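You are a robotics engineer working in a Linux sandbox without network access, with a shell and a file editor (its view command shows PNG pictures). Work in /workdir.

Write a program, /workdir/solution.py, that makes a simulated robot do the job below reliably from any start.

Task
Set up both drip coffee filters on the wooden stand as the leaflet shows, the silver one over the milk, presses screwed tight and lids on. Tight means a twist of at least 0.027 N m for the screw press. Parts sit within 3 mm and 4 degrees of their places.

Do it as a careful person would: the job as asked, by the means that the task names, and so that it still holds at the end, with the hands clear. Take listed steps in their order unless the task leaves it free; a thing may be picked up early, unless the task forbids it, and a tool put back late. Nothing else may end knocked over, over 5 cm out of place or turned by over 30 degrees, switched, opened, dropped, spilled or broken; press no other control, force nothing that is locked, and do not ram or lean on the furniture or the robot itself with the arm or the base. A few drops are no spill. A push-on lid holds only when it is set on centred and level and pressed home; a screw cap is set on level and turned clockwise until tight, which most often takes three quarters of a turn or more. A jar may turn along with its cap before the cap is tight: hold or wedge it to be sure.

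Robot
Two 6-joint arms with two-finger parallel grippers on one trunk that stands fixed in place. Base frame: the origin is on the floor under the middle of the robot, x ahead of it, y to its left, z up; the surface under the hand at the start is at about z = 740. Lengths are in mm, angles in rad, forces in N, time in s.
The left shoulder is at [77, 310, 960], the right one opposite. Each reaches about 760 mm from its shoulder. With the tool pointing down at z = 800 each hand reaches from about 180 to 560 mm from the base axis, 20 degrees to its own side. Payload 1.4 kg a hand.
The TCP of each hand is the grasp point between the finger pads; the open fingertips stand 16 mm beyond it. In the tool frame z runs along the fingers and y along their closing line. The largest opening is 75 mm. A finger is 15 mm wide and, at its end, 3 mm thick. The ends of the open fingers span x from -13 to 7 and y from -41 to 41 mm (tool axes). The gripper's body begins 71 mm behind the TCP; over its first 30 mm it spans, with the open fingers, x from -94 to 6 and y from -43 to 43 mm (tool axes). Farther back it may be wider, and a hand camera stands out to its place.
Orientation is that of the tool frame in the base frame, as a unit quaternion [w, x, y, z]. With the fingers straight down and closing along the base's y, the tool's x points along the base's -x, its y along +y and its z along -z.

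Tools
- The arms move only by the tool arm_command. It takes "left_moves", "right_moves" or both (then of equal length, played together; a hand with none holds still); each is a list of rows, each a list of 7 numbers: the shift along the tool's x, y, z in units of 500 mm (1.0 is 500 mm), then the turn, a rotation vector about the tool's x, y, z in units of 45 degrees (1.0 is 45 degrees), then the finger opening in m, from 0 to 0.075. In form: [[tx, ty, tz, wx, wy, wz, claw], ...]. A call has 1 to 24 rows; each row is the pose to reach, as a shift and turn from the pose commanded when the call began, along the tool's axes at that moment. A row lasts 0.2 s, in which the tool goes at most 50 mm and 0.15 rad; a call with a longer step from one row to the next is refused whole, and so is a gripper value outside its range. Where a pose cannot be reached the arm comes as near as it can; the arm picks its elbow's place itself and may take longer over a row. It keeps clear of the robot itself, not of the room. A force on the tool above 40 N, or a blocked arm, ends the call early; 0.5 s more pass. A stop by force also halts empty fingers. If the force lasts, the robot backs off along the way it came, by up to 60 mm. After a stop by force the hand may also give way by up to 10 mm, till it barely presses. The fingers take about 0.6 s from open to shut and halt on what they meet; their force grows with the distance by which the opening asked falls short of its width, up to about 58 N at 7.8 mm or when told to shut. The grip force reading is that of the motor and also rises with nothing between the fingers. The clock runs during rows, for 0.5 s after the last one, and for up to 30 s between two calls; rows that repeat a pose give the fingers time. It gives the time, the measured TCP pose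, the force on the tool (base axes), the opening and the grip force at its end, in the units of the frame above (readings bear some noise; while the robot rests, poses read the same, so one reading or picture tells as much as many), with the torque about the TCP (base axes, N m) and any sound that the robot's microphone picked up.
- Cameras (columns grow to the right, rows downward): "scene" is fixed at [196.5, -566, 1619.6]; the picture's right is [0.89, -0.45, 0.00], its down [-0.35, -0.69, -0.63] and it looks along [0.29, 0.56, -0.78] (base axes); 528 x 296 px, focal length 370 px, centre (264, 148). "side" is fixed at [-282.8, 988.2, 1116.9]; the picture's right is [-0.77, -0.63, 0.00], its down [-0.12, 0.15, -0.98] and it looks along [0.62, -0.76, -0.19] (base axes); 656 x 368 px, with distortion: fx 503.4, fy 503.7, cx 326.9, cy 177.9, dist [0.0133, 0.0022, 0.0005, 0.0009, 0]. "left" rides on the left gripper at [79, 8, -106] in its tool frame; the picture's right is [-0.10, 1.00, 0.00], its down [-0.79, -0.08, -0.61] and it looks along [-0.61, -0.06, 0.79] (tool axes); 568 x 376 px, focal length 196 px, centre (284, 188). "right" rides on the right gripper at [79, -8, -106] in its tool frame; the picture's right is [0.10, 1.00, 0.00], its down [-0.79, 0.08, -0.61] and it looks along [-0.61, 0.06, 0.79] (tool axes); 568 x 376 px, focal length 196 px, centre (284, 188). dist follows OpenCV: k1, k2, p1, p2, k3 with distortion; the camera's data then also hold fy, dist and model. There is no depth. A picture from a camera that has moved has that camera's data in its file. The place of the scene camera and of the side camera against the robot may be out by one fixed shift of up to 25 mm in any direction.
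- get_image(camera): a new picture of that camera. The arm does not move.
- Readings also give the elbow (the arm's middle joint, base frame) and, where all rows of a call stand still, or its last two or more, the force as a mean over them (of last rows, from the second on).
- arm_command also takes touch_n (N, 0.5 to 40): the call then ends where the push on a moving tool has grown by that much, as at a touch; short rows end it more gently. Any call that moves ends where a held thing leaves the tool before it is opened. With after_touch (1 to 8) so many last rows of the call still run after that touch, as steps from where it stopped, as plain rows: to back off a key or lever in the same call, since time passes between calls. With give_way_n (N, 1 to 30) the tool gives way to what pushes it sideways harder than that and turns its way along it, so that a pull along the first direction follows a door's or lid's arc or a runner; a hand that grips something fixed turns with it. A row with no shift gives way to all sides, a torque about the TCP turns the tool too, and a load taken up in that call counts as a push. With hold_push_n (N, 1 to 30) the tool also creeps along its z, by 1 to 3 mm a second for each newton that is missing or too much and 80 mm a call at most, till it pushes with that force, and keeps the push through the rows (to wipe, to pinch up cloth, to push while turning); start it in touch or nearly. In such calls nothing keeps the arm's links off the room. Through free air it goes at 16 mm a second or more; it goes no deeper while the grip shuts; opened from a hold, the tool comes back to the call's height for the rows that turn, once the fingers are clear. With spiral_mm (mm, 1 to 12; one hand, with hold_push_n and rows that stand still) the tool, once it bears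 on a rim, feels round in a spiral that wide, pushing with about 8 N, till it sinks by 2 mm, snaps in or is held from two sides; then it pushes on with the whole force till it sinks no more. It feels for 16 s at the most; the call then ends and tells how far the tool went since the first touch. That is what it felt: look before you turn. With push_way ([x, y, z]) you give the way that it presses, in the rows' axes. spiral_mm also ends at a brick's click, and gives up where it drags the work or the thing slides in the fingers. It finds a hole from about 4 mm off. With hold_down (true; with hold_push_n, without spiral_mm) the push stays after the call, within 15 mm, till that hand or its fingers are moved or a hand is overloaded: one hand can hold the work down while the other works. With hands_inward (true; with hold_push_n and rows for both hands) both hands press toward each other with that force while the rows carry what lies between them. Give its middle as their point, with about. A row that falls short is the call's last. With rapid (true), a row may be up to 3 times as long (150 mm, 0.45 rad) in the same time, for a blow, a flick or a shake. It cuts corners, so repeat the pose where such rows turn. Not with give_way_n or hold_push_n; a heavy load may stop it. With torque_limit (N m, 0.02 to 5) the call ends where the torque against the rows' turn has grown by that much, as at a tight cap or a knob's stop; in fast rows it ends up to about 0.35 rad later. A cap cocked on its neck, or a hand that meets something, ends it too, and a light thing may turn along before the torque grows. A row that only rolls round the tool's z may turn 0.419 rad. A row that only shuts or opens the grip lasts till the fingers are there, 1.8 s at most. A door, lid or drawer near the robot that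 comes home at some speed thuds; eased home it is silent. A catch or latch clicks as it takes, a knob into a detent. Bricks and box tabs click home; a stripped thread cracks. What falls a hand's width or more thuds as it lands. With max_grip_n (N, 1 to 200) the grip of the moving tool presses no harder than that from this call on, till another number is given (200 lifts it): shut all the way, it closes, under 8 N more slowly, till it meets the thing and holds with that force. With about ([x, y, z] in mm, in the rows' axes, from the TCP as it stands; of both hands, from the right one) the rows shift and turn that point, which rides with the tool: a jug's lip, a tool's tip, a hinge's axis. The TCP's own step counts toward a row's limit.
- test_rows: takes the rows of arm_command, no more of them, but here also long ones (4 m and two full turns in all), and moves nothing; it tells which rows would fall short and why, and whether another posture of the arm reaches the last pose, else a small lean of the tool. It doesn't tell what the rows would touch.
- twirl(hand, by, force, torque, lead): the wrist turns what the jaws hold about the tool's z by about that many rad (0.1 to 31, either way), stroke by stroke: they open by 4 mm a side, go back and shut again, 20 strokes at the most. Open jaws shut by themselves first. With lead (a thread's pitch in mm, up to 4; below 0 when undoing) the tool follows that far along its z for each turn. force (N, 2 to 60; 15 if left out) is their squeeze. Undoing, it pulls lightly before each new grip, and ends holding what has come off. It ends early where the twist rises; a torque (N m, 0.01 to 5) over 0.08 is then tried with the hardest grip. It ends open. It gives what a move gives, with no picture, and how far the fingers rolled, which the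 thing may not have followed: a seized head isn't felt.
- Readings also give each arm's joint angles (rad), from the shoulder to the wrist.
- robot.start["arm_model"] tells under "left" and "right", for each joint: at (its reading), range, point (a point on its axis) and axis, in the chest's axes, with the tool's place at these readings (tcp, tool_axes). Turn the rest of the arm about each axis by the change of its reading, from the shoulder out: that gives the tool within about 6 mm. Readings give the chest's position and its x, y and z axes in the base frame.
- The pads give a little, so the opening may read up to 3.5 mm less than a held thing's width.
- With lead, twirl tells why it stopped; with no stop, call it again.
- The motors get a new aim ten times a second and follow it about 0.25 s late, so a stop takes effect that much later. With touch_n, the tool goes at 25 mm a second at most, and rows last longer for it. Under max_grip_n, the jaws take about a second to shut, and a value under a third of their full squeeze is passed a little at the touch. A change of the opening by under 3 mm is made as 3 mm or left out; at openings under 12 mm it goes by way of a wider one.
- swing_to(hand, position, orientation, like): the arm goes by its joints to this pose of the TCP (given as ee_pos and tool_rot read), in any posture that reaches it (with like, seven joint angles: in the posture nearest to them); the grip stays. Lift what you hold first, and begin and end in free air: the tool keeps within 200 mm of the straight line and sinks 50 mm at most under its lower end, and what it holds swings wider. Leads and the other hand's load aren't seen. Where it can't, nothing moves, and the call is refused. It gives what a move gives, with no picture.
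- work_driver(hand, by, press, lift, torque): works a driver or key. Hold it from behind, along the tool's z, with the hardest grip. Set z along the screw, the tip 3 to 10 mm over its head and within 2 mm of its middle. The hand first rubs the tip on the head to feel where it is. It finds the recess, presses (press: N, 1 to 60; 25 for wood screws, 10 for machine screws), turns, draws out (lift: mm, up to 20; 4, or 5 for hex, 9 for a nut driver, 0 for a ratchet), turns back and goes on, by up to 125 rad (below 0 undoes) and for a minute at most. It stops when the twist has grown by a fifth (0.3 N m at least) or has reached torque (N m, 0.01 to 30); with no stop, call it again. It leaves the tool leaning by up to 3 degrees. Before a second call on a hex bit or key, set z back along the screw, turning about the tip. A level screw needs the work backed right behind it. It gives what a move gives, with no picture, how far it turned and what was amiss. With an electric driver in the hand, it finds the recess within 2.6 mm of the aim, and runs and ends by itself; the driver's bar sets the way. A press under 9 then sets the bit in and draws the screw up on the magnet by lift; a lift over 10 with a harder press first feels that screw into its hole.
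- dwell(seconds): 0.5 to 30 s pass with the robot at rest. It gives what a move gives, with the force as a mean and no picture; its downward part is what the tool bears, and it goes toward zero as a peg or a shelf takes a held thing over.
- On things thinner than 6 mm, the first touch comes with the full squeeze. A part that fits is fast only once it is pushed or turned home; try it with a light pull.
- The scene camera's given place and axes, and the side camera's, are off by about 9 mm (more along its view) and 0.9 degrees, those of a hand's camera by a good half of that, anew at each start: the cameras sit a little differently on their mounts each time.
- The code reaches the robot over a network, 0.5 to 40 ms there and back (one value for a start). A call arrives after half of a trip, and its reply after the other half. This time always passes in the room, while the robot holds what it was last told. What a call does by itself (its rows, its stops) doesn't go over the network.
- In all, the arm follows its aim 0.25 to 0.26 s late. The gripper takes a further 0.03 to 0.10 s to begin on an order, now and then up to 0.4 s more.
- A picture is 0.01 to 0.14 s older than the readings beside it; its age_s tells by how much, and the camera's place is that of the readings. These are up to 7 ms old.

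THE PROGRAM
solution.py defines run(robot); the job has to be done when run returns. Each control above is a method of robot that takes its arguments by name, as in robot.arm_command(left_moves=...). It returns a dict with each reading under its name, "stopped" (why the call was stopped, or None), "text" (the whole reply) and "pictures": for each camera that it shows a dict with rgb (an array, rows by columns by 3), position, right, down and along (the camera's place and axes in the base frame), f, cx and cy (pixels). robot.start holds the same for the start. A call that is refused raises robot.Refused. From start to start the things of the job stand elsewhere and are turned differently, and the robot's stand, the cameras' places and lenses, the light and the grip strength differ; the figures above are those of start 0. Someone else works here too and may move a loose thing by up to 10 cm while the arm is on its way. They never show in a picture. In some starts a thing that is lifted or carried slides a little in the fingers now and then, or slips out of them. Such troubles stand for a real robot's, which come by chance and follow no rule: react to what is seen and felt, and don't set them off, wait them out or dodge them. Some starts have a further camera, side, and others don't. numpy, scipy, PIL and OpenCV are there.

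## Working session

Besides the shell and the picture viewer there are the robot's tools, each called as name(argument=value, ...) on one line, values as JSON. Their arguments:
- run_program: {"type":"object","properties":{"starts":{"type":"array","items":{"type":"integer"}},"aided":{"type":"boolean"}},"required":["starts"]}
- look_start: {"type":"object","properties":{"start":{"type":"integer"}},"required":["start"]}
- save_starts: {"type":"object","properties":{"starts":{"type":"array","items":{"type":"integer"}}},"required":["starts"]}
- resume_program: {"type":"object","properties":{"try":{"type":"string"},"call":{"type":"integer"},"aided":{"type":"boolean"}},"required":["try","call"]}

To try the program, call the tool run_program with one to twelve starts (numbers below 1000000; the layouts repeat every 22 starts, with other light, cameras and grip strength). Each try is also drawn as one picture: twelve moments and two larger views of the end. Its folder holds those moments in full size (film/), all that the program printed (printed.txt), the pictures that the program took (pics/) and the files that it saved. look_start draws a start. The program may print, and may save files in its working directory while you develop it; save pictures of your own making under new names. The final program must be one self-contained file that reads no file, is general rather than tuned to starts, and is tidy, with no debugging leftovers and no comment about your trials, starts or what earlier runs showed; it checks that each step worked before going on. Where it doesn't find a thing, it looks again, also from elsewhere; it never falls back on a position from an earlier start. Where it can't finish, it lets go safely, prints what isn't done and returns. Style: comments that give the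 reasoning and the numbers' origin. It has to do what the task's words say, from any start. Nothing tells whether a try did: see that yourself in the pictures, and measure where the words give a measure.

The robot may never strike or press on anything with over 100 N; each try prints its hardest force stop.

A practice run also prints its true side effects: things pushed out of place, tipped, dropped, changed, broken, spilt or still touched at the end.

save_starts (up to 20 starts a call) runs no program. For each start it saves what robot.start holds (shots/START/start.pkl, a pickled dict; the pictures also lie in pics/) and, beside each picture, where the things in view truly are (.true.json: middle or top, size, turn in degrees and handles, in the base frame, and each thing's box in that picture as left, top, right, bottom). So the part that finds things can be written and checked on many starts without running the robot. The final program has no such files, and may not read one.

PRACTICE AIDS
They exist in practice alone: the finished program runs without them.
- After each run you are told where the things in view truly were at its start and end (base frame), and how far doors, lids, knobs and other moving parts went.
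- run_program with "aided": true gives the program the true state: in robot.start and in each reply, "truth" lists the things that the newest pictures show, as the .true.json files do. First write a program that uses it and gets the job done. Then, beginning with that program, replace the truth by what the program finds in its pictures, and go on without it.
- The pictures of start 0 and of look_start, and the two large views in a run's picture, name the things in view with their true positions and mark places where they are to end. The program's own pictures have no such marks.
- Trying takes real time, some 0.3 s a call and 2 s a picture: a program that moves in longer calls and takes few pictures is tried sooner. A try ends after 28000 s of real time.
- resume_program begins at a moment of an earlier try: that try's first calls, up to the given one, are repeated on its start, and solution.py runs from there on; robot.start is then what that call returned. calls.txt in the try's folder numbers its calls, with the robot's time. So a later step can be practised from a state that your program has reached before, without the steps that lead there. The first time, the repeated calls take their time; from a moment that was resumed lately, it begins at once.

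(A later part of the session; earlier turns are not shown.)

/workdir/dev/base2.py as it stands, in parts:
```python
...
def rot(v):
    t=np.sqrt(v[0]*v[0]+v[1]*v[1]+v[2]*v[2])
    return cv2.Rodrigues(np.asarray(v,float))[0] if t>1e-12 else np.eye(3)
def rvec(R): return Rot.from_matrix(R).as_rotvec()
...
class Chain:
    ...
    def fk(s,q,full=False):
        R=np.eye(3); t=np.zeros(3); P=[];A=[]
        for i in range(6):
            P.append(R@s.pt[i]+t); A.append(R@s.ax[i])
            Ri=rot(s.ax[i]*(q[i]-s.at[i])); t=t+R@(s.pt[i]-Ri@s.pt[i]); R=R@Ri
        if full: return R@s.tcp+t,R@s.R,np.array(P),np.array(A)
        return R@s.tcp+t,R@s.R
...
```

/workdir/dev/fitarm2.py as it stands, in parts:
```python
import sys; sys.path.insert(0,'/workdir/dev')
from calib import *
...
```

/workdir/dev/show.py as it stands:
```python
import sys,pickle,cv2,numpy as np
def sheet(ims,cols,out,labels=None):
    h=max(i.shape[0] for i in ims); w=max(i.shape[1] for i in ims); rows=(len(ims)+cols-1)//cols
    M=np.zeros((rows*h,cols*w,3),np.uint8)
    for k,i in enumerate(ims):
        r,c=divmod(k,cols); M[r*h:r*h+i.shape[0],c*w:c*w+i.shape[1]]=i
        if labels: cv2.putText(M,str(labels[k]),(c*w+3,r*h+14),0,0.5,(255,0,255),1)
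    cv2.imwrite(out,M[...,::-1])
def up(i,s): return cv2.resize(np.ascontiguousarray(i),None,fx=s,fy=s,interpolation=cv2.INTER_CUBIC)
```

run_program(starts=[0,1,2,3], aided=true)

```text
start 0: the program ran to its end; ended at 360 s after 355 calls; force stops 0; side effects: none; picture: runs/015_start0/film.png
truly, at the start (base frame, mm): wooden coffee stand middle [475.0, -27.0, 750.0], turned 171.0 degrees; glass of condensed milk middle [628.0, 272.0, 789.0], turned -165.0 degrees; silver filter saucer middle [542.0, -183.0, 756.0], turned 147.0 degrees; silver filter chamber middle [620.0, 400.0, 774.0], turned 61.0 degrees; silver filter lid middle [460.0, 390.0, 760.0], turned -117.0 degrees; empty coffee tumbler middle [649.0, -217.0, 789.0], turned -23.0 degrees; red filter saucer middle [490.0, 215.0, 756.0], turned -79.0 degrees; red filter chamber middle [571.0, -356.0, 774.0], turned 41.0 degrees; red filter lid middle [475.0, -347.0, 760.0], turned -55.0 degrees; screw press middle [666.0, 190.0, 764.0], turned -105.0 degrees; screw press middle [668.0, -314.0, 764.0], turned -29.0 degrees; coffee glass board middle [552.0, 293.0, 744.0], turned -79.0 degrees; blue washing trug middle [585.0, -567.0, 782.0], turned 180.0 degrees; yellow t-shirt middle [594.0, -570.0, 777.0], its own corners (two of the hem, then the upper outer ends) [[590.0, -491.0, 746.0], [598.0, -563.0, 746.0], [496.0, -619.0, 746.0], [671.0, -516.0, 746.0]], the middle of its top edge [571.0, -654.0, 750.0], 21% lying open; drip filter board middle [572.0, -312.0, 744.0], turned -90.0 degrees
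truly, at the end (base frame, mm): wooden coffee stand middle [475.0, -27.0, 750.0], turned 171.0 degrees; glass of condensed milk middle [628.0, 272.0, 789.0], turned -165.0 degrees; silver filter saucer middle [542.0, -183.0, 756.0], turned 147.0 degrees; silver filter chamber middle [620.0, 400.0, 774.0], turned 61.0 degrees; silver filter lid middle [460.0, 390.0, 760.0], turned -117.0 degrees; empty coffee tumbler middle [649.0, -217.0, 789.0], turned -23.0 degrees; red filter saucer middle [490.0, 215.0, 756.0], turned -79.0 degrees; red filter chamber middle [571.0, -356.0, 774.0], turned 41.0 degrees; red filter lid middle [475.0, -347.0, 760.0], turned -55.0 degrees; screw press middle [666.0, 190.0, 764.0], turned -105.0 degrees; screw press middle [668.0, -314.0, 764.0], turned -29.0 degrees; drip filter board middle [572.0, -312.0, 744.0], turned -90.0 degrees; drip coffee leaflet middle [818.0, 166.0, 873.0], turned -90.0 degrees; coffee glass board middle [552.0, 293.0, 744.0], turned -79.0 degrees; yellow t-shirt middle [594.0, -570.0, 777.0], its own corners (two of the hem, then the upper outer ends) [[590.0, -491.0, 746.0], [598.0, -563.0, 746.0], [496.0, -619.0, 746.0], [671.0, -516.0, 746.0]], the middle of its top edge [571.0, -654.0, 750.0], 21% lying open; blue washing trug middle [585.0, -567.0, 782.0], turned 180.0 degrees

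start 1: the program ran to its end; ended at 357 s after 355 calls; force stops 0; side effects: none; picture: runs/015_start1/film.png
truly, at the start (base frame, mm): wooden coffee stand middle [457.0, 56.0, 750.0], turned 55.0 degrees; glass of condensed milk middle [665.0, 315.0, 789.0], turned -163.0 degrees; silver filter saucer middle [439.0, -211.0, 754.0], turned -140.0 degrees; silver filter chamber middle [622.0, 427.0, 774.0], turned -179.0 degrees; silver filter lid middle [540.0, 275.0, 760.0], turned -120.0 degrees; empty coffee tumbler middle [649.0, -263.0, 789.0], turned -65.0 degrees; red filter saucer middle [439.0, 311.0, 754.0], turned 10.0 degrees; red filter chamber middle [565.0, -172.0, 774.0], turned 42.0 degrees; red filter lid middle [481.0, -345.0, 760.0], turned 149.0 degrees; screw press middle [491.0, 439.0, 764.0], turned -171.0 degrees; screw press middle [649.0, -174.0, 764.0], turned 69.0 degrees; blue washing trug middle [585.0, -517.0, 782.0], turned 180.0 degrees; yellow t-shirt middle [594.0, -520.0, 777.0], its own corners (two of the hem, then the upper outer ends) [[590.0, -441.0, 746.0], [598.0, -513.0, 746.0], [496.0, -569.0, 746.0], [671.0, -466.0, 746.0]], the middle of its top edge [571.0, -604.0, 750.0], 21% lying open; coffee glass board middle [572.0, 350.0, 744.0], turned -90.0 degrees; drip filter board middle [572.0, -262.0, 744.0], turned -90.0 degrees
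truly, at the end (base frame, mm): wooden coffee stand middle [457.0, 56.0, 750.0], turned 55.0 degrees; glass of condensed milk middle [665.0, 315.0, 789.0], turned -163.0 degrees; silver filter saucer middle [439.0, -211.0, 754.0], turned -140.0 degrees; silver filter chamber middle [622.0, 427.0, 774.0], turned -179.0 degrees; silver filter lid middle [540.0, 275.0, 760.0], turned -120.0 degrees; empty coffee tumbler middle [649.0, -263.0, 789.0], turned -65.0 degrees; red filter saucer middle [439.0, 311.0, 754.0], turned 10.0 degrees; red filter chamber middle [565.0, -172.0, 774.0], turned 42.0 degrees; red filter lid middle [481.0, -345.0, 760.0], turned 149.0 degrees; screw press middle [491.0, 439.0, 764.0], turned -171.0 degrees; screw press middle [649.0, -174.0, 764.0], turned 69.0 degrees; drip coffee leaflet middle [821.0, 226.0, 873.0], turned -91.0 degrees; coffee glass board middle [572.0, 350.0, 744.0], turned -90.0 degrees; drip filter board middle [572.0, -262.0, 744.0], turned -90.0 degrees; yellow t-shirt middle [594.0, -520.0, 777.0], its own corners (two of the hem, then the upper outer ends) [[590.0, -441.0, 746.0], [598.0, -513.0, 746.0], [496.0, -569.0, 746.0], [671.0, -466.0, 746.0]], the middle of its top edge [571.0, -604.0, 750.0], 21% lying open; blue washing trug middle [585.0, -517.0, 782.0], turned 180.0 degrees

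start 2: the program ran to its end; ended at 352 s after 355 calls; force stops 0; side effects: none; picture: runs/015_start2/film.png
truly, at the start (base frame, mm): wooden coffee stand middle [549.0, -19.0, 750.0], turned -176.0 degrees; glass of condensed milk middle [647.0, 200.0, 789.0], turned -143.0 degrees; silver filter saucer middle [532.0, -172.0, 754.0], turned -101.0 degrees; silver filter chamber middle [642.0, 442.0, 771.0], turned 109.0 degrees; silver filter lid middle [520.0, 438.0, 759.0], turned 155.0 degrees; empty coffee tumbler middle [628.0, -211.0, 789.0], turned 164.0 degrees; red filter saucer middle [461.0, 299.0, 756.0], turned 58.0 degrees; red filter chamber middle [638.0, -407.0, 774.0], turned -180.0 degrees; red filter lid middle [501.0, -363.0, 760.0], turned 164.0 degrees; screw press middle [488.0, 199.0, 764.0], turned -9.0 degrees; screw press middle [572.0, -312.0, 764.0], turned -90.0 degrees; blue washing trug middle [585.0, -567.0, 782.0], turned 180.0 degrees; yellow t-shirt middle [594.0, -570.0, 777.0], its own corners (two of the hem, then the upper outer ends) [[590.0, -491.0, 746.0], [598.0, -563.0, 746.0], [496.0, -619.0, 746.0], [671.0, -516.0, 746.0]], the middle of its top edge [571.0, -654.0, 750.0], 21% lying open; coffee glass board middle [579.0, 299.0, 744.0], turned -91.0 degrees; drip filter board middle [572.0, -312.0, 744.0], turned -90.0 degrees
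truly, at the end (base frame, mm): wooden coffee stand middle [549.0, -19.0, 750.0], turned -176.0 degrees; glass of condensed milk middle [647.0, 200.0, 789.0], turned -143.0 degrees; silver filter saucer middle [532.0, -172.0, 754.0], turned -101.0 degrees; silver filter chamber middle [642.0, 442.0, 771.0], turned 109.0 degrees; silver filter lid middle [520.0, 438.0, 759.0], turned 155.0 degrees; empty coffee tumbler middle [628.0, -211.0, 789.0], turned 164.0 degrees; red filter saucer middle [461.0, 299.0, 756.0], turned 58.0 degrees; red filter chamber middle [638.0, -407.0, 774.0], turned -180.0 degrees; red filter lid middle [501.0, -363.0, 760.0], turned 164.0 degrees; screw press middle [488.0, 199.0, 764.0], turned -9.0 degrees; screw press middle [572.0, -312.0, 764.0], turned -90.0 degrees; coffee glass board middle [579.0, 299.0, 744.0], turned -91.0 degrees; drip filter board middle [572.0, -312.0, 744.0], turned -90.0 degrees; drip coffee leaflet middle [825.0, 170.0, 873.0], turned -90.0 degrees; yellow t-shirt middle [594.0, -570.0, 777.0], its own corners (two of the hem, then the upper outer ends) [[590.0, -491.0, 746.0], [598.0, -563.0, 746.0], [496.0, -619.0, 746.0], [671.0, -516.0, 746.0]], the middle of its top edge [571.0, -654.0, 750.0], 21% lying open; blue washing trug middle [585.0, -567.0, 782.0], turned 180.0 degrees

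start 3: the program ran to its end; ended at 352 s after 355 calls; force stops 0; side effects: none; picture: runs/015_start3/film.png
truly, at the start (base frame, mm): wooden coffee stand middle [489.0, 55.0, 750.0], turned -167.0 degrees; glass of condensed milk middle [665.0, 300.0, 789.0], turned -163.0 degrees; silver filter saucer middle [522.0, -145.0, 756.0], turned -18.0 degrees; silver filter chamber middle [599.0, 476.0, 772.0], turned -127.0 degrees; silver filter lid middle [448.0, 462.0, 759.0], turned 69.0 degrees; empty coffee tumbler middle [710.0, -179.0, 787.0], turned -104.0 degrees; red filter saucer middle [453.0, 335.0, 756.0], turned 148.0 degrees; red filter chamber middle [666.0, -342.0, 774.0], turned 90.0 degrees; red filter lid middle [560.0, -257.0, 760.0], turned -118.0 degrees; screw press middle [655.0, 385.0, 764.0], turned -78.0 degrees; screw press middle [647.0, -261.0, 764.0], turned -100.0 degrees; yellow t-shirt middle [594.0, -520.0, 777.0], its own corners (two of the hem, then the upper outer ends) [[590.0, -441.0, 746.0], [598.0, -513.0, 746.0], [496.0, -569.0, 746.0], [671.0, -466.0, 746.0]], the middle of its top edge [571.0, -604.0, 750.0], 21% lying open; blue washing trug middle [585.0, -517.0, 782.0], turned 180.0 degrees; drip filter board middle [572.0, -262.0, 744.0], turned -90.0 degrees; coffee glass board middle [561.0, 337.0, 744.0], turned -93.0 degrees
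truly, at the end (base frame, mm): wooden coffee stand middle [489.0, 55.0, 750.0], turned -167.0 degrees; glass of condensed milk middle [665.0, 300.0, 789.0], turned -163.0 degrees; silver filter saucer middle [522.0, -145.0, 756.0], turned -18.0 degrees; silver filter chamber middle [599.0, 476.0, 772.0], turned -127.0 degrees; silver filter lid middle [448.0, 462.0, 759.0], turned 69.0 degrees; empty coffee tumbler middle [710.0, -179.0, 787.0], turned -104.0 degrees; red filter saucer middle [453.0, 335.0, 756.0], turned 148.0 degrees; red filter chamber middle [666.0, -342.0, 774.0], turned 90.0 degrees; red filter lid middle [560.0, -257.0, 760.0], turned -118.0 degrees; screw press middle [655.0, 385.0, 764.0], turned -78.0 degrees; screw press middle [647.0, -261.0, 764.0], turned -100.0 degrees; drip coffee leaflet middle [825.0, 220.0, 873.0], turned -90.0 degrees; drip filter board middle [572.0, -262.0, 744.0], turned -90.0 degrees; coffee glass board middle [561.0, 337.0, 744.0], turned -93.0 degrees; yellow t-shirt middle [594.0, -520.0, 777.0], its own corners (two of the hem, then the upper outer ends) [[590.0, -441.0, 746.0], [598.0, -513.0, 746.0], [496.0, -569.0, 746.0], [671.0, -466.0, 746.0]], the middle of its top edge [571.0, -604.0, 750.0], 21% lying open; blue washing trug middle [585.0, -517.0, 782.0], turned 180.0 degrees
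```

```bash
cd /workdir; cat > dev/id1.py <<'E'
import sys; sys.path.insert(0,'/workdir/dev')
from base2 import *
for s in range(4):
  D=pickle.load(open(f'/workdir/runs/015_start{s}/id.pkl','rb'))
  for h in ('left','right'):
    E=[d for d in D if d['h']==h]; seg=-1; S={}
    for d in E:
        if d['tag']=='go': seg+=1
        d['seg']=seg
    print(s,h)
    for j in range(6):
        o=''
        for g in range(5):
            B=[d for d in E if d['seg']==g and d['tag'] in('back','out') and abs(d['q'][j]-d['q0'][j])>0.008]
            r=np.array([(d['qc']-d['q'])[j]*1e3 for d in B]); sg=np.sign([(d['qc']-d['qc0'])[j] for d in B])
            if len(set(sg))<2: o+='   -    '; continue
            a,b=r[sg>0].mean(),r[sg<0].mean(); sd=np.r_[r[sg>0]-a,r[sg<0]-b].std()
            o+=f' | {(a+b)/2:5.1f} ±{(a-b)/2:4.1f} sd{sd:3.1f}'
        if s<2 or j in (1,2): print('  j',j,o)
    print('  grip',[np.abs(d['q']-d['q0']).max().round(3)*1e3 for d in E if d['tag']=='grip'].__repr__().replace('np.float64',''))
E
python dev/id1.py
```

```text
0 left
  j 0  |   0.7 ± 3.2 sd0.8 |   0.7 ± 3.6 sd1.2 |   0.5 ± 3.7 sd0.9 |   0.4 ± 3.8 sd0.9 |   0.6 ± 3.7 sd1.3
  j 1  |  -1.7 ±10.2 sd2.3 |  -2.8 ±13.5 sd1.6 |  -5.6 ±12.8 sd2.3 |  -4.8 ±13.7 sd2.0 |  -8.1 ±15.6 sd1.1
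  j 2  |  -0.9 ± 5.1 sd2.7 |  -0.2 ± 4.2 sd3.5 |   2.2 ± 5.8 sd3.9 |   3.8 ± 3.0 sd5.6 |   5.7 ± 5.4 sd3.3
  j 3  |   0.7 ± 3.4 sd2.1 |   0.3 ± 4.6 sd3.6 |  -0.5 ± 4.7 sd3.7 |  -1.1 ± 4.6 sd2.9 |  -1.6 ± 3.2 sd3.0
  j 4  |  -0.0 ± 6.0 sd2.1 |   0.6 ± 6.3 sd2.2 |  -0.5 ± 5.4 sd2.1 |  -0.5 ± 6.0 sd2.1 |  -0.6 ± 5.7 sd2.6
  j 5  |  -0.7 ± 5.0 sd2.4 |  -0.6 ± 5.1 sd1.7 |  -1.9 ± 5.2 sd2.0 |  -1.3 ± 5.7 sd1.4 |  -0.7 ± 5.3 sd2.1
  grip [(7.0), (3.0), (7.0), (3.0), (3.0), (1.0), (24.0), (12.0), (9.0), (2.0)]
0 right
  j 0  |  -0.1 ± 2.7 sd1.4 |   0.5 ± 3.6 sd1.3 |  -0.4 ± 2.9 sd1.2 |   0.0 ± 3.7 sd0.8 |  -0.1 ± 3.0 sd1.1
  j 1  |  -1.2 ±10.1 sd3.0 |  -1.3 ±13.1 sd1.9 |  -3.7 ±12.7 sd1.2 |  -5.2 ±15.4 sd1.1 |  -5.9 ±15.5 sd1.1
  j 2  |  -1.5 ± 4.8 sd2.7 |  -2.0 ± 5.4 sd3.6 |  -0.7 ± 5.4 sd2.8 |   3.4 ± 4.5 sd5.1 |   3.0 ± 5.0 sd4.7
  j 3  |  -0.0 ± 5.3 sd2.3 |   0.8 ± 4.5 sd3.6 |   0.4 ± 6.6 sd3.5 |  -1.6 ± 5.9 sd3.5 |  -1.3 ± 3.3 sd3.5
  j 4  |  -0.4 ± 5.2 sd1.6 |   0.2 ± 5.6 sd2.5 |  -1.2 ± 4.8 sd2.1 |   0.3 ± 5.0 sd2.1 |  -0.7 ± 4.7 sd2.5
  j 5  |  -0.9 ± 5.3 sd2.0 |   0.1 ± 5.1 sd2.5 |  -0.7 ± 5.5 sd2.1 |  -0.3 ± 4.8 sd1.9 |  -0.2 ± 4.4 sd2.3
  grip [(6.0), (0.0), (7.0), (2.0), (5.0), (0.0), (8.0), (2.0), (7.0), (0.0)]
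1 left
  j 0  |  -0.7 ± 3.1 sd1.5 |  -0.8 ± 3.4 sd1.0 |  -0.6 ± 3.3 sd1.2 |  -0.2 ± 3.9 sd1.4 |  -0.8 ± 3.8 sd1.3
  j 1  |  -0.7 ±10.3 sd2.7 |  -2.7 ±15.4 sd1.4 |  -4.7 ±14.8 sd1.8 |  -1.6 ± 8.5 sd2.8 |  -7.3 ±16.7 sd2.1
  j 2  |  -2.3 ± 6.3 sd3.3 |  -1.7 ± 5.8 sd4.5 |  -0.1 ± 5.6 sd3.1 |   2.9 ± 2.8 sd2.5 |   4.1 ± 7.9 sd4.6
  j 3  |   1.0 ± 4.3 sd2.2 |  -0.7 ± 4.1 sd3.0 |  -0.1 ± 5.1 sd3.2 |   0.3 ± 3.5 sd4.2 |  -2.4 ± 3.7 sd4.0
  j 4  |   1.0 ± 4.8 sd1.9 |   1.0 ± 4.7 sd1.9 |   1.5 ± 5.4 sd2.4 |   1.2 ± 4.6 sd2.6 |   1.4 ± 5.1 sd2.6
  j 5  |   0.3 ± 3.9 sd2.5 |  -0.9 ± 3.9 sd2.1 |  -1.0 ± 4.1 sd1.8 |  -1.0 ± 4.5 sd2.5 |  -0.8 ± 4.3 sd2.0
  grip [(7.0), (0.0), (5.0), (1.0), (5.0), (0.0), (7.0), (4.0), (4.0), (2.0)]
1 right
  j 0  |   0.3 ± 3.5 sd1.2 |   0.6 ± 4.1 sd1.4 |   0.9 ± 4.0 sd1.2 |   0.2 ± 4.0 sd1.3 |   0.2 ± 4.1 sd1.4
  j 1  |  -2.1 ±10.5 sd1.7 |  -1.8 ±11.9 sd1.6 |  -4.7 ±14.0 sd2.3 |  -6.6 ±15.4 sd2.5 |  -7.6 ±15.9 sd2.3
  j 2  |  -0.4 ± 6.7 sd2.9 |  -1.7 ± 5.1 sd4.0 |   1.3 ± 5.1 sd2.3 |   5.1 ± 3.4 sd6.3 |   5.4 ± 4.3 sd3.2
  j 3  |  -0.9 ± 5.3 sd1.9 |   0.9 ± 3.4 sd3.5 |   0.1 ± 6.8 sd4.4 |  -2.9 ± 4.0 sd4.6 |  -1.6 ± 3.8 sd4.5
  j 4  |  -0.0 ± 4.0 sd1.9 |   1.4 ± 4.5 sd1.8 |   1.9 ± 4.7 sd2.3 |  -0.5 ± 4.6 sd2.7 |  -1.0 ± 5.1 sd2.2
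  j 5  |  -0.4 ± 6.3 sd1.8 |  -0.4 ± 5.3 sd2.6 |  -0.1 ± 5.7 sd2.0 |  -1.1 ± 5.6 sd2.3 |  -0.1 ± 6.3 sd1.7
  grip [(4.0), (0.0), (9.0), (1.0), (5.0), (0.0), (11.0), (0.0), (7.0), (5.0)]
2 left
  j 1  |  -0.7 ±10.1 sd3.7 |  -1.5 ±11.8 sd2.9 |  -1.9 ±12.5 sd2.7 |  -2.6 ±14.8 sd5.1 |  -3.1 ±14.4 sd2.2
  j 2  |  -2.5 ± 4.9 sd4.1 |  -3.7 ± 5.5 sd6.4 |  -4.4 ± 7.8 sd4.2 |  -5.4 ±-0.2 sd5.8 |  -1.1 ± 4.2 sd6.2
  grip [(4.0), (0.0), (11.0), (2.0), (10.0), (4.0), (12.0), (0.0), (6.0), (6.0)]
2 right
  j 1  |   1.3 ± 9.4 sd4.6 |   0.7 ±12.8 sd2.3 |  -0.2 ±11.8 sd2.6 |  -7.9 ±15.0 sd1.1 |  -3.1 ±15.7 sd2.1
  j 2  |  -3.1 ± 6.8 sd6.3 |   0.0 ± 5.0 sd5.0 |  -2.1 ± 6.1 sd3.4 |   4.4 ± 0.5 sd5.4 |   2.5 ± 4.9 sd5.6
  grip [(5.0), (0.0), (9.0), (7.0), (9.0), (2.0), (11.0), (0.0), (12.0), (3.0)]
3 left
  j 1  |  -1.3 ±10.9 sd2.6 |  -2.0 ±11.6 sd1.8 |  -3.0 ±13.4 sd1.6 |  -6.0 ±15.6 sd2.0 |  -6.3 ±14.7 sd2.0
  j 2  |  -1.1 ± 5.3 sd3.1 |  -1.2 ± 5.3 sd3.5 |   1.6 ± 6.7 sd3.0 |   4.5 ± 2.7 sd4.9 |   5.8 ± 4.5 sd4.0
  grip [(5.0), (3.0), (5.0), (2.0), (9.0), (2.0), (11.0), (0.0), (5.0), (0.0)]
3 right
  j 1  |  -1.8 ±10.5 sd2.3 |  -2.9 ±13.3 sd3.4 |  -5.3 ±12.6 sd1.7 |  -6.0 ±12.6 sd2.2 |  -7.5 ±14.5 sd1.2
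  j 2  |  -2.2 ± 6.0 sd2.6 |  -1.4 ± 5.1 sd4.1 |   0.6 ± 6.2 sd4.2 |   1.2 ± 2.8 sd3.5 |   4.3 ± 5.9 sd3.7
  grip [(9.0), (2.0), (9.0), (6.0), (5.0), (2.0), (13.0), (0.0), (11.0), (4.0)]
```

```bash
cd /workdir; cat > dev/id2.py <<'E'
import sys; sys.path.insert(0,'/workdir/dev')
from base2 import *
for s,h in ((0,'left'),(1,'right'),(2,'left')):
    D=pickle.load(open(f'/workdir/runs/015_start{s}/id.pkl','rb')); E=[d for d in D if d['h']==h]
    for tag,js in (('stair0',(0,3,4)),('stair1',(1,2,3)),('stair2',(2,1))):
        B=[d for d in E if d['tag']==tag][40:]
        for j in js: print(s,tag,j,' '.join(f"{(d['q'][j]-B[0]['q0'][j])*1e3:.0f}" for d in B))
E
python dev/id2.py
```

```text
0 stair0 0 0 3 3 3 5 5 5 7 7 7 8 12 10 10 10 10 8 7 5 5 5 3 3 3 1 -2 -4 -4 -4 -9 -9 -9 -9 -11 -9 -9 -7 -7 -7 -5
0 stair0 3 0 -2 -2 -2 -2 -2 -2 9 9 9 9 18 19 19 7 7 7 7 7 9 9 9 2 0 2 0 0 -2 -2 -2 -2 -2 -2 -2 -10 -10 -2 0 0 -5
0 stair0 4 0 2 0 0 3 3 3 5 5 5 5 9 9 9 9 9 9 9 7 5 5 5 5 5 3 3 2 2 2 -5 -7 -7 -7 -7 -7 -7 -5 -5 -5 -5
0 stair1 1 0 0 0 0 2 2 9 9 11 21 21 33 33 33 33 33 32 32 32 32 23 19 18 16 16 12 7 5 -3 -7 -8 -12 -21 -21 -21 -19 -19 -19 -17 -17
0 stair1 2 2 2 7 10 9 9 3 7 14 3 3 -2 0 2 2 3 3 0 -2 -4 0 0 0 -12 -11 -11 -12 -12 -14 -11 -9 -16 0 0 0 0 5 3 0 0
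0 stair1 3 0 2 -5 -4 -4 -4 5 0 -9 3 0 5 0 2 3 -4 2 0 5 7 -2 -2 0 9 9 10 9 10 9 5 7 10 2 2 2 -4 -5 0 2 0
0 stair2 2 0 2 0 9 9 21 23 21 23 21 40 40 40 35 21 21 23 5 21 14 7 0 0 -11 -2 -9 -28 -19 -18 -26 -25 -26 -26 -14 -19 -12 -12 -9 -12 -16
0 stair2 1 2 3 5 5 5 5 5 7 7 7 7 7 7 7 7 9 10 10 10 10 10 9 10 12 12 10 12 12 14 12 12 12 12 14 12 14 14 14 15 15
1 stair0 0 0 0 0 3 3 5 5 5 7 8 8 10 10 10 10 8 5 7 7 5 5 3 1 1 1 0 -5 -5 -7 -7 -7 -7 -7 -7 -7 -7 -7 -5 -5 -2
1 stair0 3 0 0 0 -5 -5 -3 -3 -3 7 7 7 7 7 11 12 12 2 2 2 4 4 5 7 11 -10 -10 -10 -10 -12 -12 -12 -10 -10 -10 -10 -10 -10 -16 -14 -7
1 stair0 4 0 0 0 5 5 7 7 9 14 16 16 16 16 16 16 14 12 14 14 12 12 5 5 5 5 4 -5 -5 -3 -5 -5 -5 -5 -5 -5 -5 -5 -5 -5 2
1 stair1 1 0 0 0 0 0 6 7 11 11 21 21 30 30 30 30 30 28 28 28 27 27 18 16 16 4 4 -3 -3 -3 -5 -10 -12 -12 -13 -13 -12 -13 -12 -12 -12
1 stair1 2 -9 -9 -4 -4 -4 2 0 5 5 0 3 2 2 -4 -5 -9 -12 -12 -12 -11 -14 -5 -5 -14 -2 -2 -5 -7 -21 -21 -16 -23 -19 -14 -14 -12 -12 -12 -7 -7
1 stair1 3 9 5 5 4 2 2 -2 -2 -2 2 -2 4 0 5 4 9 7 9 9 4 11 0 5 11 -2 2 0 5 7 9 5 14 7 7 5 11 7 7 5 5
1 stair2 2 -2 5 12 12 14 14 23 23 23 29 29 45 40 26 29 23 23 17 9 10 7 7 5 3 0 -4 -4 -11 -16 -23 -28 -28 -28 -21 -19 -19 -11 -9 -9 7
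1 stair2 1 0 0 2 0 2 2 2 2 2 2 2 2 2 4 4 4 4 4 7 6 6 6 6 6 6 6 6 6 6 7 7 7 7 7 7 7 7 9 7 7
2 stair0 0 0 0 0 3 3 5 5 7 10 10 10 12 12 12 10 8 8 7 8 5 5 3 1 1 0 0 -2 -5 -5 -7 -7 -9 -9 -9 -9 -7 -7 -5 -4 -4
2 stair0 3 0 -2 -2 -2 -2 -2 -2 1 10 10 10 12 12 12 14 15 15 15 17 1 1 1 1 7 7 -2 -4 -4 -2 -4 -4 -4 -4 -4 -4 -6 -4 -4 -4 -6
2 stair0 4 0 0 0 3 3 3 3 7 9 9 9 12 12 12 10 10 10 10 10 5 5 3 3 3 3 3 -2 -2 -2 -7 -7 -7 -7 -7 -7 -7 -5 -5 -4 -4
2 stair1 1 2 2 2 4 2 7 7 21 21 21 25 27 27 25 27 25 25 25 25 25 23 20 11 13 7 6 -1 -1 -1 -8 -12 -10 -12 -15 -20 -19 -19 -19 -19 -17
2 stair1 2 -1 0 -1 4 4 -1 0 -8 -8 13 6 6 4 6 4 6 13 14 14 14 13 4 11 -1 -7 -7 -1 -3 -5 -3 -3 -5 -5 4 18 7 2 2 4 6
2 stair1 3 4 2 7 6 4 7 2 11 6 0 7 7 7 2 4 6 -8 -5 -1 -1 0 9 -1 9 7 9 6 11 13 6 7 11 9 0 -7 0 7 6 4 6
2 stair2 2 1 1 14 14 15 15 19 20 24 33 34 31 19 29 26 12 19 17 14 5 1 1 -13 -11 -9 -9 -18 -18 -23 -28 -23 -23 -16 -16 -14 -16 -16 -7 1 0
2 stair2 1 -2 -2 -2 -2 -2 -2 -2 -2 -2 -2 -2 2 7 7 7 9 9 9 9 9 11 9 11 11 11 11 12 12 11 12 11 11 11 12 11 12 12 11 12 12
```

```bash
cd /workdir; python - <<E
import sys; sys.path.insert(0,'dev')
from show import *
L=pickle.load(open('runs/013_start0/log.pkl','rb')); M=pickle.load(open('runs/004_start0/log.pkl','rb'))
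g=lambda e:e['reply']['pictures'][e['cam']]['rgb']
def cr(im,u,v,r=70): 
    im=np.pad(im,((r,r),(r,r),(0,0))); return up(im[v:v+2*r,u:u+2*r],420/(2*r))
ims=[cr(g(L[27]),275,125,60),cr(g(L[28]),280,118,60),cr(g(L[26]),285,160),cr(g(M[6]),257,135,50),cr(g(M[7]),265,140,45),cr(g(M[6]),465,40,60),cr(g(M[9]),385,60,55),cr(g(M[8]),250,125,55),cr(g(L[4]),280,155),cr(g(L[9]),280,160),cr(g(L[14]),162,115,45),cr(g(L[4]),465,110,75)]
sheet(ims,4,'/tmp/a.png')
E
```

```text
(no output)
```

View /tmp/a.png

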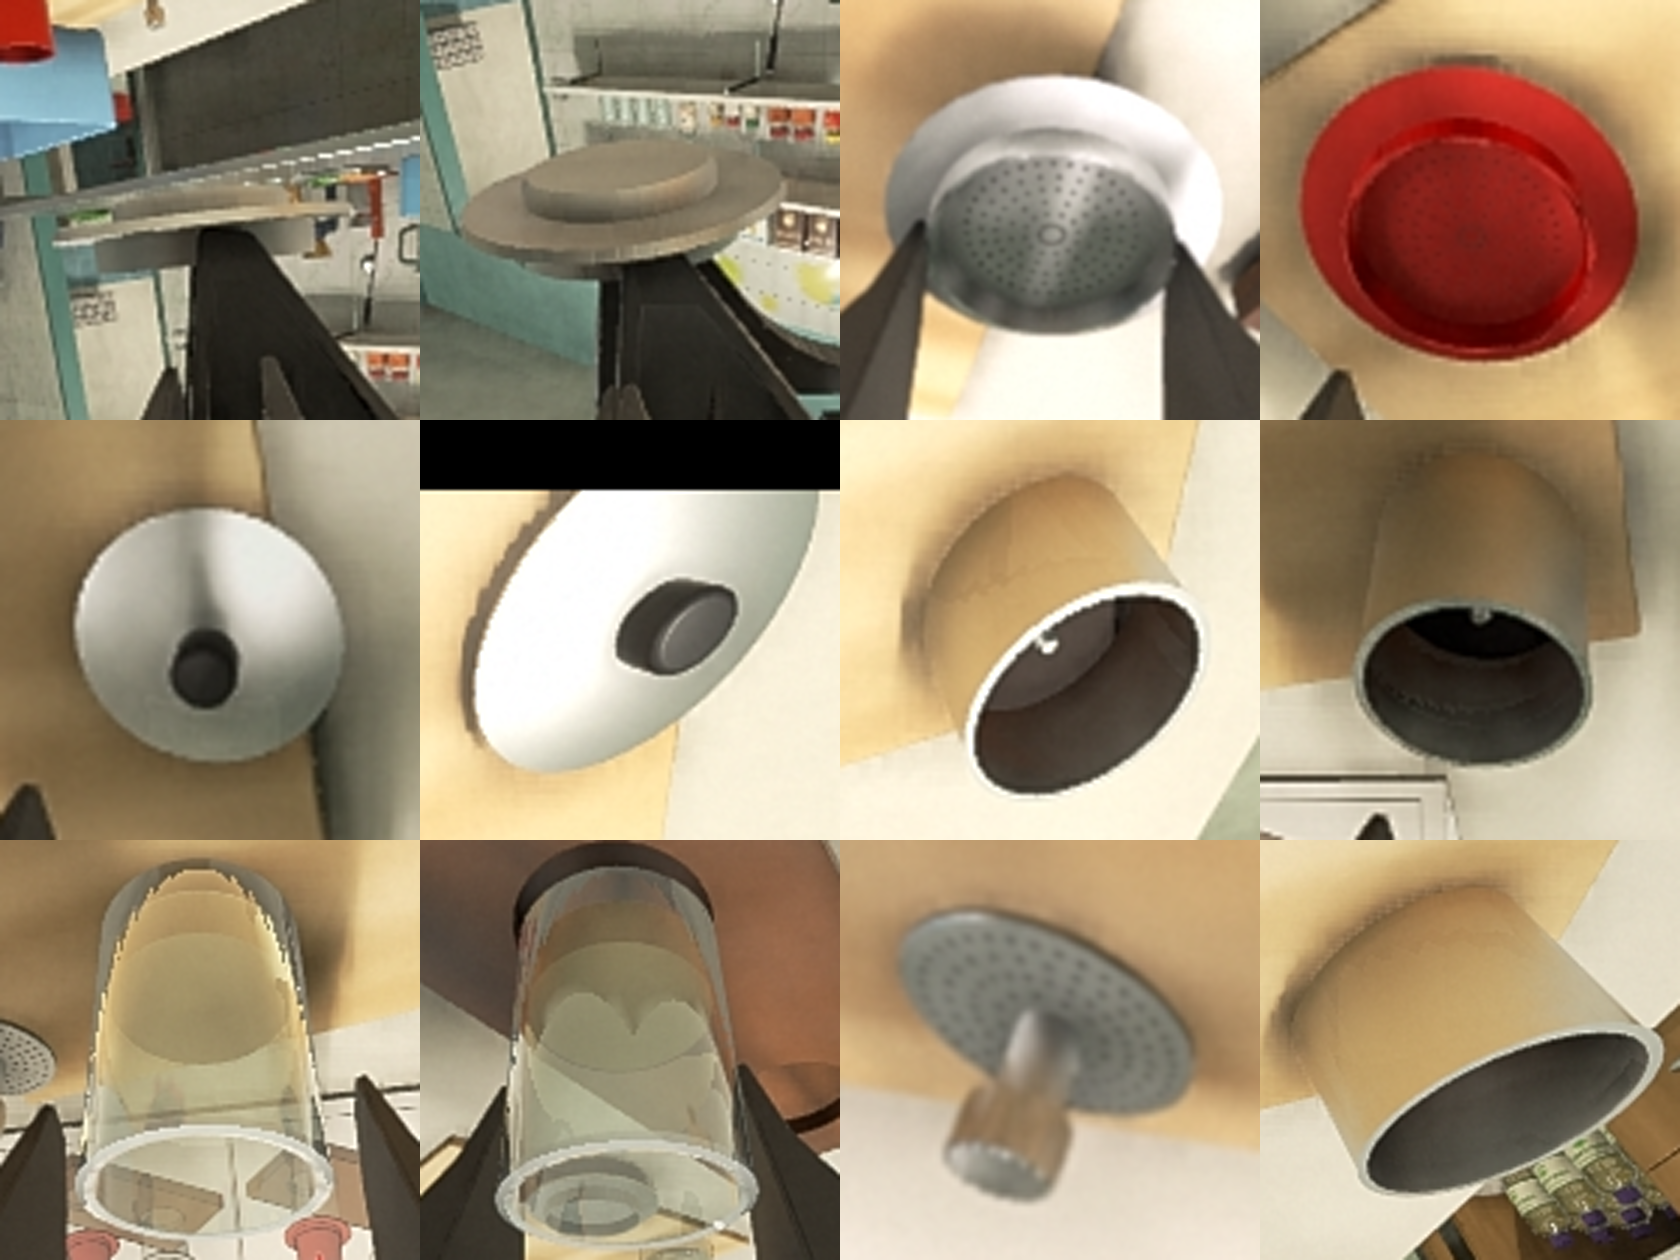

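```bash
cd /workdir
python - <<E
import sys; sys.path.insert(0,'dev')
from show import *
ims=[];lab=[]
for s in (5,9,13):
    L=pickle.load(open(f'runs/005_start{s}/log.pkl','rb'))
    for i in (0,5,11,17,23,30,36,44):
        e=L[i]; ims.append(up(e['reply']['pictures'][e['cam']]['rgb'],0.75)); lab.append(f"{s} {i} {e['tag']}")
sheet(ims,4,'/tmp/a.png',labels=lab)
E
cat dev/exp1.py | head -30
```

```text
def get(rep,name,near):
    c=[t for t in rep['truth'] if name in t['name']]
    return min(c,key=lambda t:np.linalg.norm(np.array(t['centre'][:2])-near[:2]))
def run(robot):
  try:
    A=Arm(robot,'right',[-0.44,-0.4,0.24,-0.02,-0.69,-0.88],[-1.9,1.5,-1.7]); A.verbose=False
    B=Arm(robot,'left',[-0.2,0.13,0.37,2.07,0.13,-2.98],[7.7,-3.3,-2.1]); B.verbose=False
    B.go([300,0,800],ori(-55,50),w=0.075)
    A.go([571,-356,880],ori(-5,25)); A.go([571,-356,820]); A.go([571,-356,785],speed=10)
    A.grip(0,max_grip_n=10); A.go([571,-356,860],speed=15)
    A.go([380,-150,860],ori(20,25)); B.snap('gripper'); A.go([380,-150,790],speed=15); A.go([380,-150,775],speed=5,learn=False)
    A.grip(0.075); A.go([380,-150,860]); r=A.snap('placed'); B.snap('gripper'); ch=np.array(get(r,'red filter chamber',A.p)['centre'])
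    A.go([500,-250,900],ori(0,20));A.go([668,-314,860],ori(0,35),w=0.04); A.go([668,-314,810]); A.snap('press'); A.verbose=True; A.go([668,-314,785],speed=8); A.snap('press')
    A.grip(0,max_grip_n=10); tr(A.last,'press'); A.go([668,-314,860],speed=15); tr(A.snap('heldpress'),'press')
    A.go([*ch[:2],870],ori(20,35)); tr(A.snap('heldpress'),'press','red filter chamber'); B.snap('gripper')
    for z in (845,835,825):
        d=ch-get(A.last,'press',A.p)['centre']; A.go([*(A.pose()[0]+d)[:2],z],speed=5); tr(A.last,'press','red filter chamber')
    A.snap('over')
    for z in range(820,775,-4):
        A.go([*A.p[:2],z],speed=5,learn=z>805); tr(A.last,'press','red filter chamber')
    A.snap('in'); A.grip(0.022); tr(A.last,'press','red filter chamber'); A.go(A.p+[0,0,50]); A.snap('released');B.snap('gripper')
    A.go([ch[0]+10,ch[1],850],ori(20,0)); tr(A.snap('released'),'press','red filter chamber')
  finally: save()
```

View /tmp/a.png

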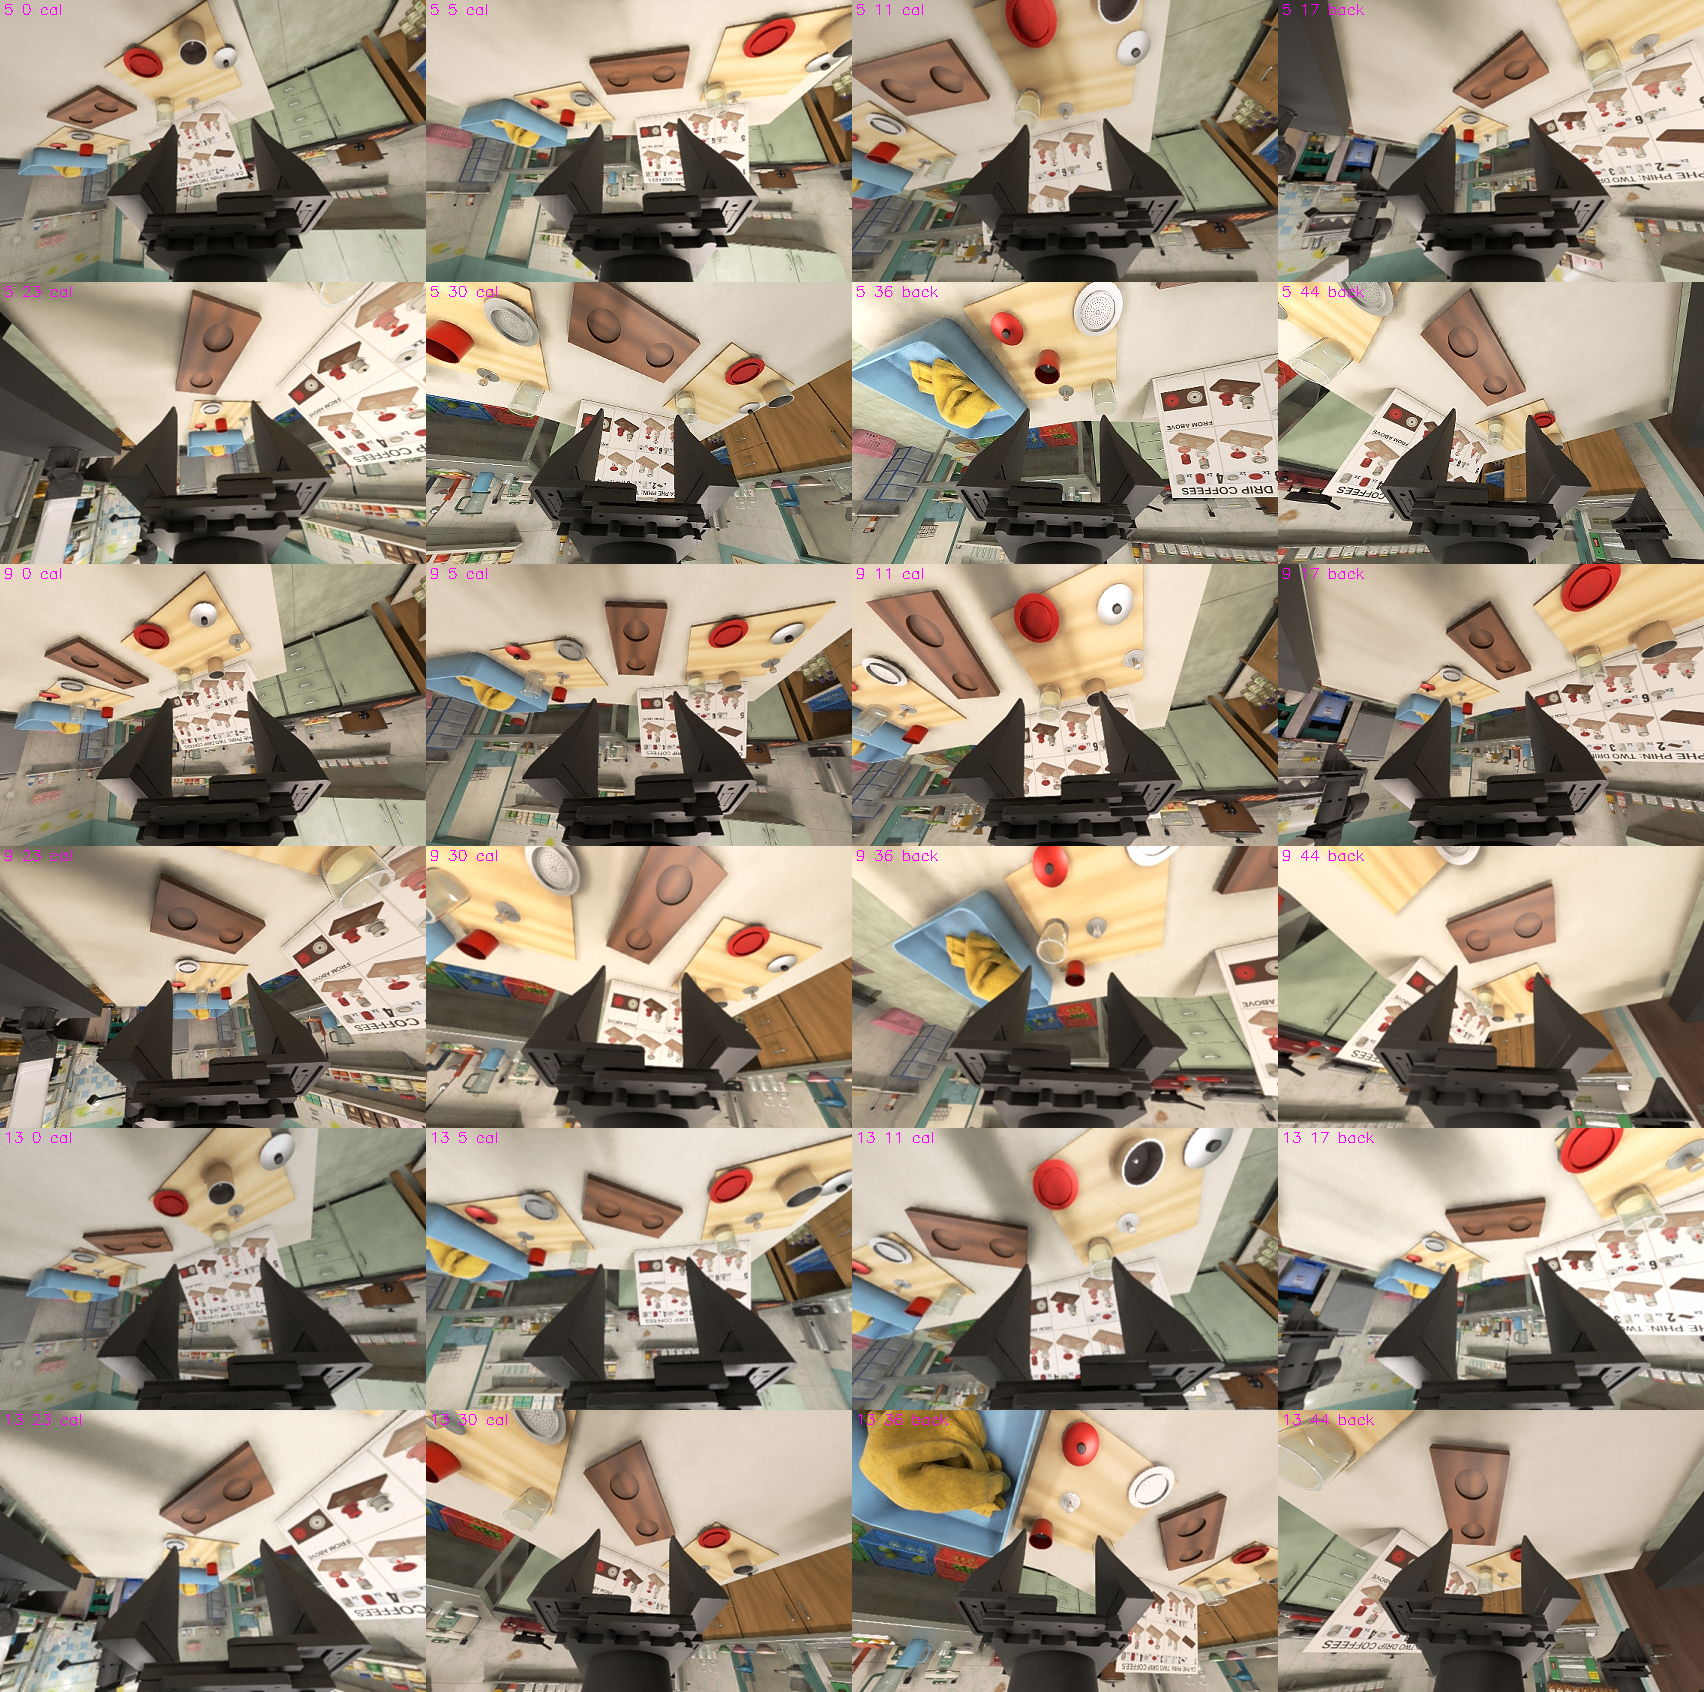

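```bash
cd /workdir; cat > dev/fing.py <<'E'
import sys; sys.path.insert(0,'/workdir/dev')
from calib import *
np.set_printoptions(precision=2,suppress=True,linewidth=190)
out=[];ims=[]
for s in (0,5,9,13):
  st=pickle.load(open(f'/workdir/shots/{s}/start.pkl','rb')); A=pickle.load(open(f'/workdir/dev/cal{s}.pkl','rb'))
  for h in ('left','right'):
    C=Chain(st,h); O=[o for o in A if o['h']==h]
    for o in O:
        o['q']=np.array(o['last'][h+'_joint angles'])[J]; o['fk']=C.fk(o['q'],True)
    def pred(x,o):
        p,R,P,Ax=o['fk']; p2,R2=C.fk(o['q']+x[:6]*np.pi/180); dR=R2@R.T; p2=p2+x[12:15]
        Rc=dR@o['R0']; c=p2+dR@(o['c0']-p)
        return c+Rc@x[6:9],Rc@rot(x[9:12]*np.pi/180),p2,R2
    def res(x):
        r=[]
        for o in O:
            c,R=pred(x,o)[:2]; r.append(np.r_[c-o['c'],4*np.degrees(rvec(R@o['R'].T))])
        return np.r_[np.ravel(r),x[:6]/10,x[6:9]/10,x[9:12]/1,x[12:]/20]
    f=least_squares(res,np.zeros(15),loss='soft_l1'); c,Rc,p,R=pred(f.x,O[0]); mc=R.T@(c-p); mR=R.T@Rc
    P=O[0]['p']; p0,R0=O[0]['fk'][:2]
    print(s,h,'nominal',R0.T@(O[0]['c0']-p0),(R0.T@O[0]['R0'])[:,2],'f',P['f'],'fit',mc,'x',f.x[9:12],O[0]['last'][h+'_grip_width'])
    g=np.percentile(np.array([o['p']['rgb'].max(2) for o in O]),75,axis=0); ims.append(np.dstack([g]*3).astype(np.uint8))
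    out.append(dict(s=s,h=h,mc=mc,mR=mR,g=g,f=P['f'],x=f.x))
pickle.dump(out,open('/workdir/dev/fing.pkl','wb'))
sheet([up(i[140:376,120:450],1.3) for i in ims],4,'/tmp/a.png')
E
python dev/fing.py
```

```text
0 left nominal [  79.46    7.95 -106.14] [-0.61 -0.06  0.79] f 195.5 fit [  82.77   10.6  -109.67] x [-0.12  0.38  0.18] 75.0
0 right nominal [  78.98   -7.46 -105.92] [-0.61  0.06  0.79] f 195.5 fit [  78.8    -8.95 -105.18] x [0.16 0.19 0.2 ] 75.0
5 left nominal [  79.97    7.45 -106.14] [-0.61 -0.06  0.79] f 195.5 fit [  77.7    10.09 -113.31] x [-0.22 -0.33 -0.44] 75.0
5 right nominal [  79.73   -8.52 -106.22] [-0.61  0.06  0.79] f 195.5 fit [  88.49  -10.49 -111.63] x [ 0.05 -0.23 -0.19] 75.0
9 left nominal [  80.07    7.84 -106.5 ] [-0.61 -0.06  0.79] f 195.5 fit [  83.85   11.72 -104.38] x [0.11 0.15 0.01] 75.1
9 right nominal [  79.87   -7.71 -106.56] [-0.61  0.06  0.79] f 195.5 fit [  76.78  -12.9  -106.55] x [ 0.16 -0.19  0.02] 75.1
13 left nominal [  79.4     8.1  -106.67] [-0.61 -0.06  0.79] f 195.5 fit [ 77.49   3.12 -95.51] x [ 0.29 -0.14  0.05] 74.9
13 right nominal [  79.85   -7.49 -106.62] [-0.61  0.06  0.79] f 195.5 fit [  85.07   -3.79 -117.68] x [-0.05  0.19  0.06] 74.9
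```

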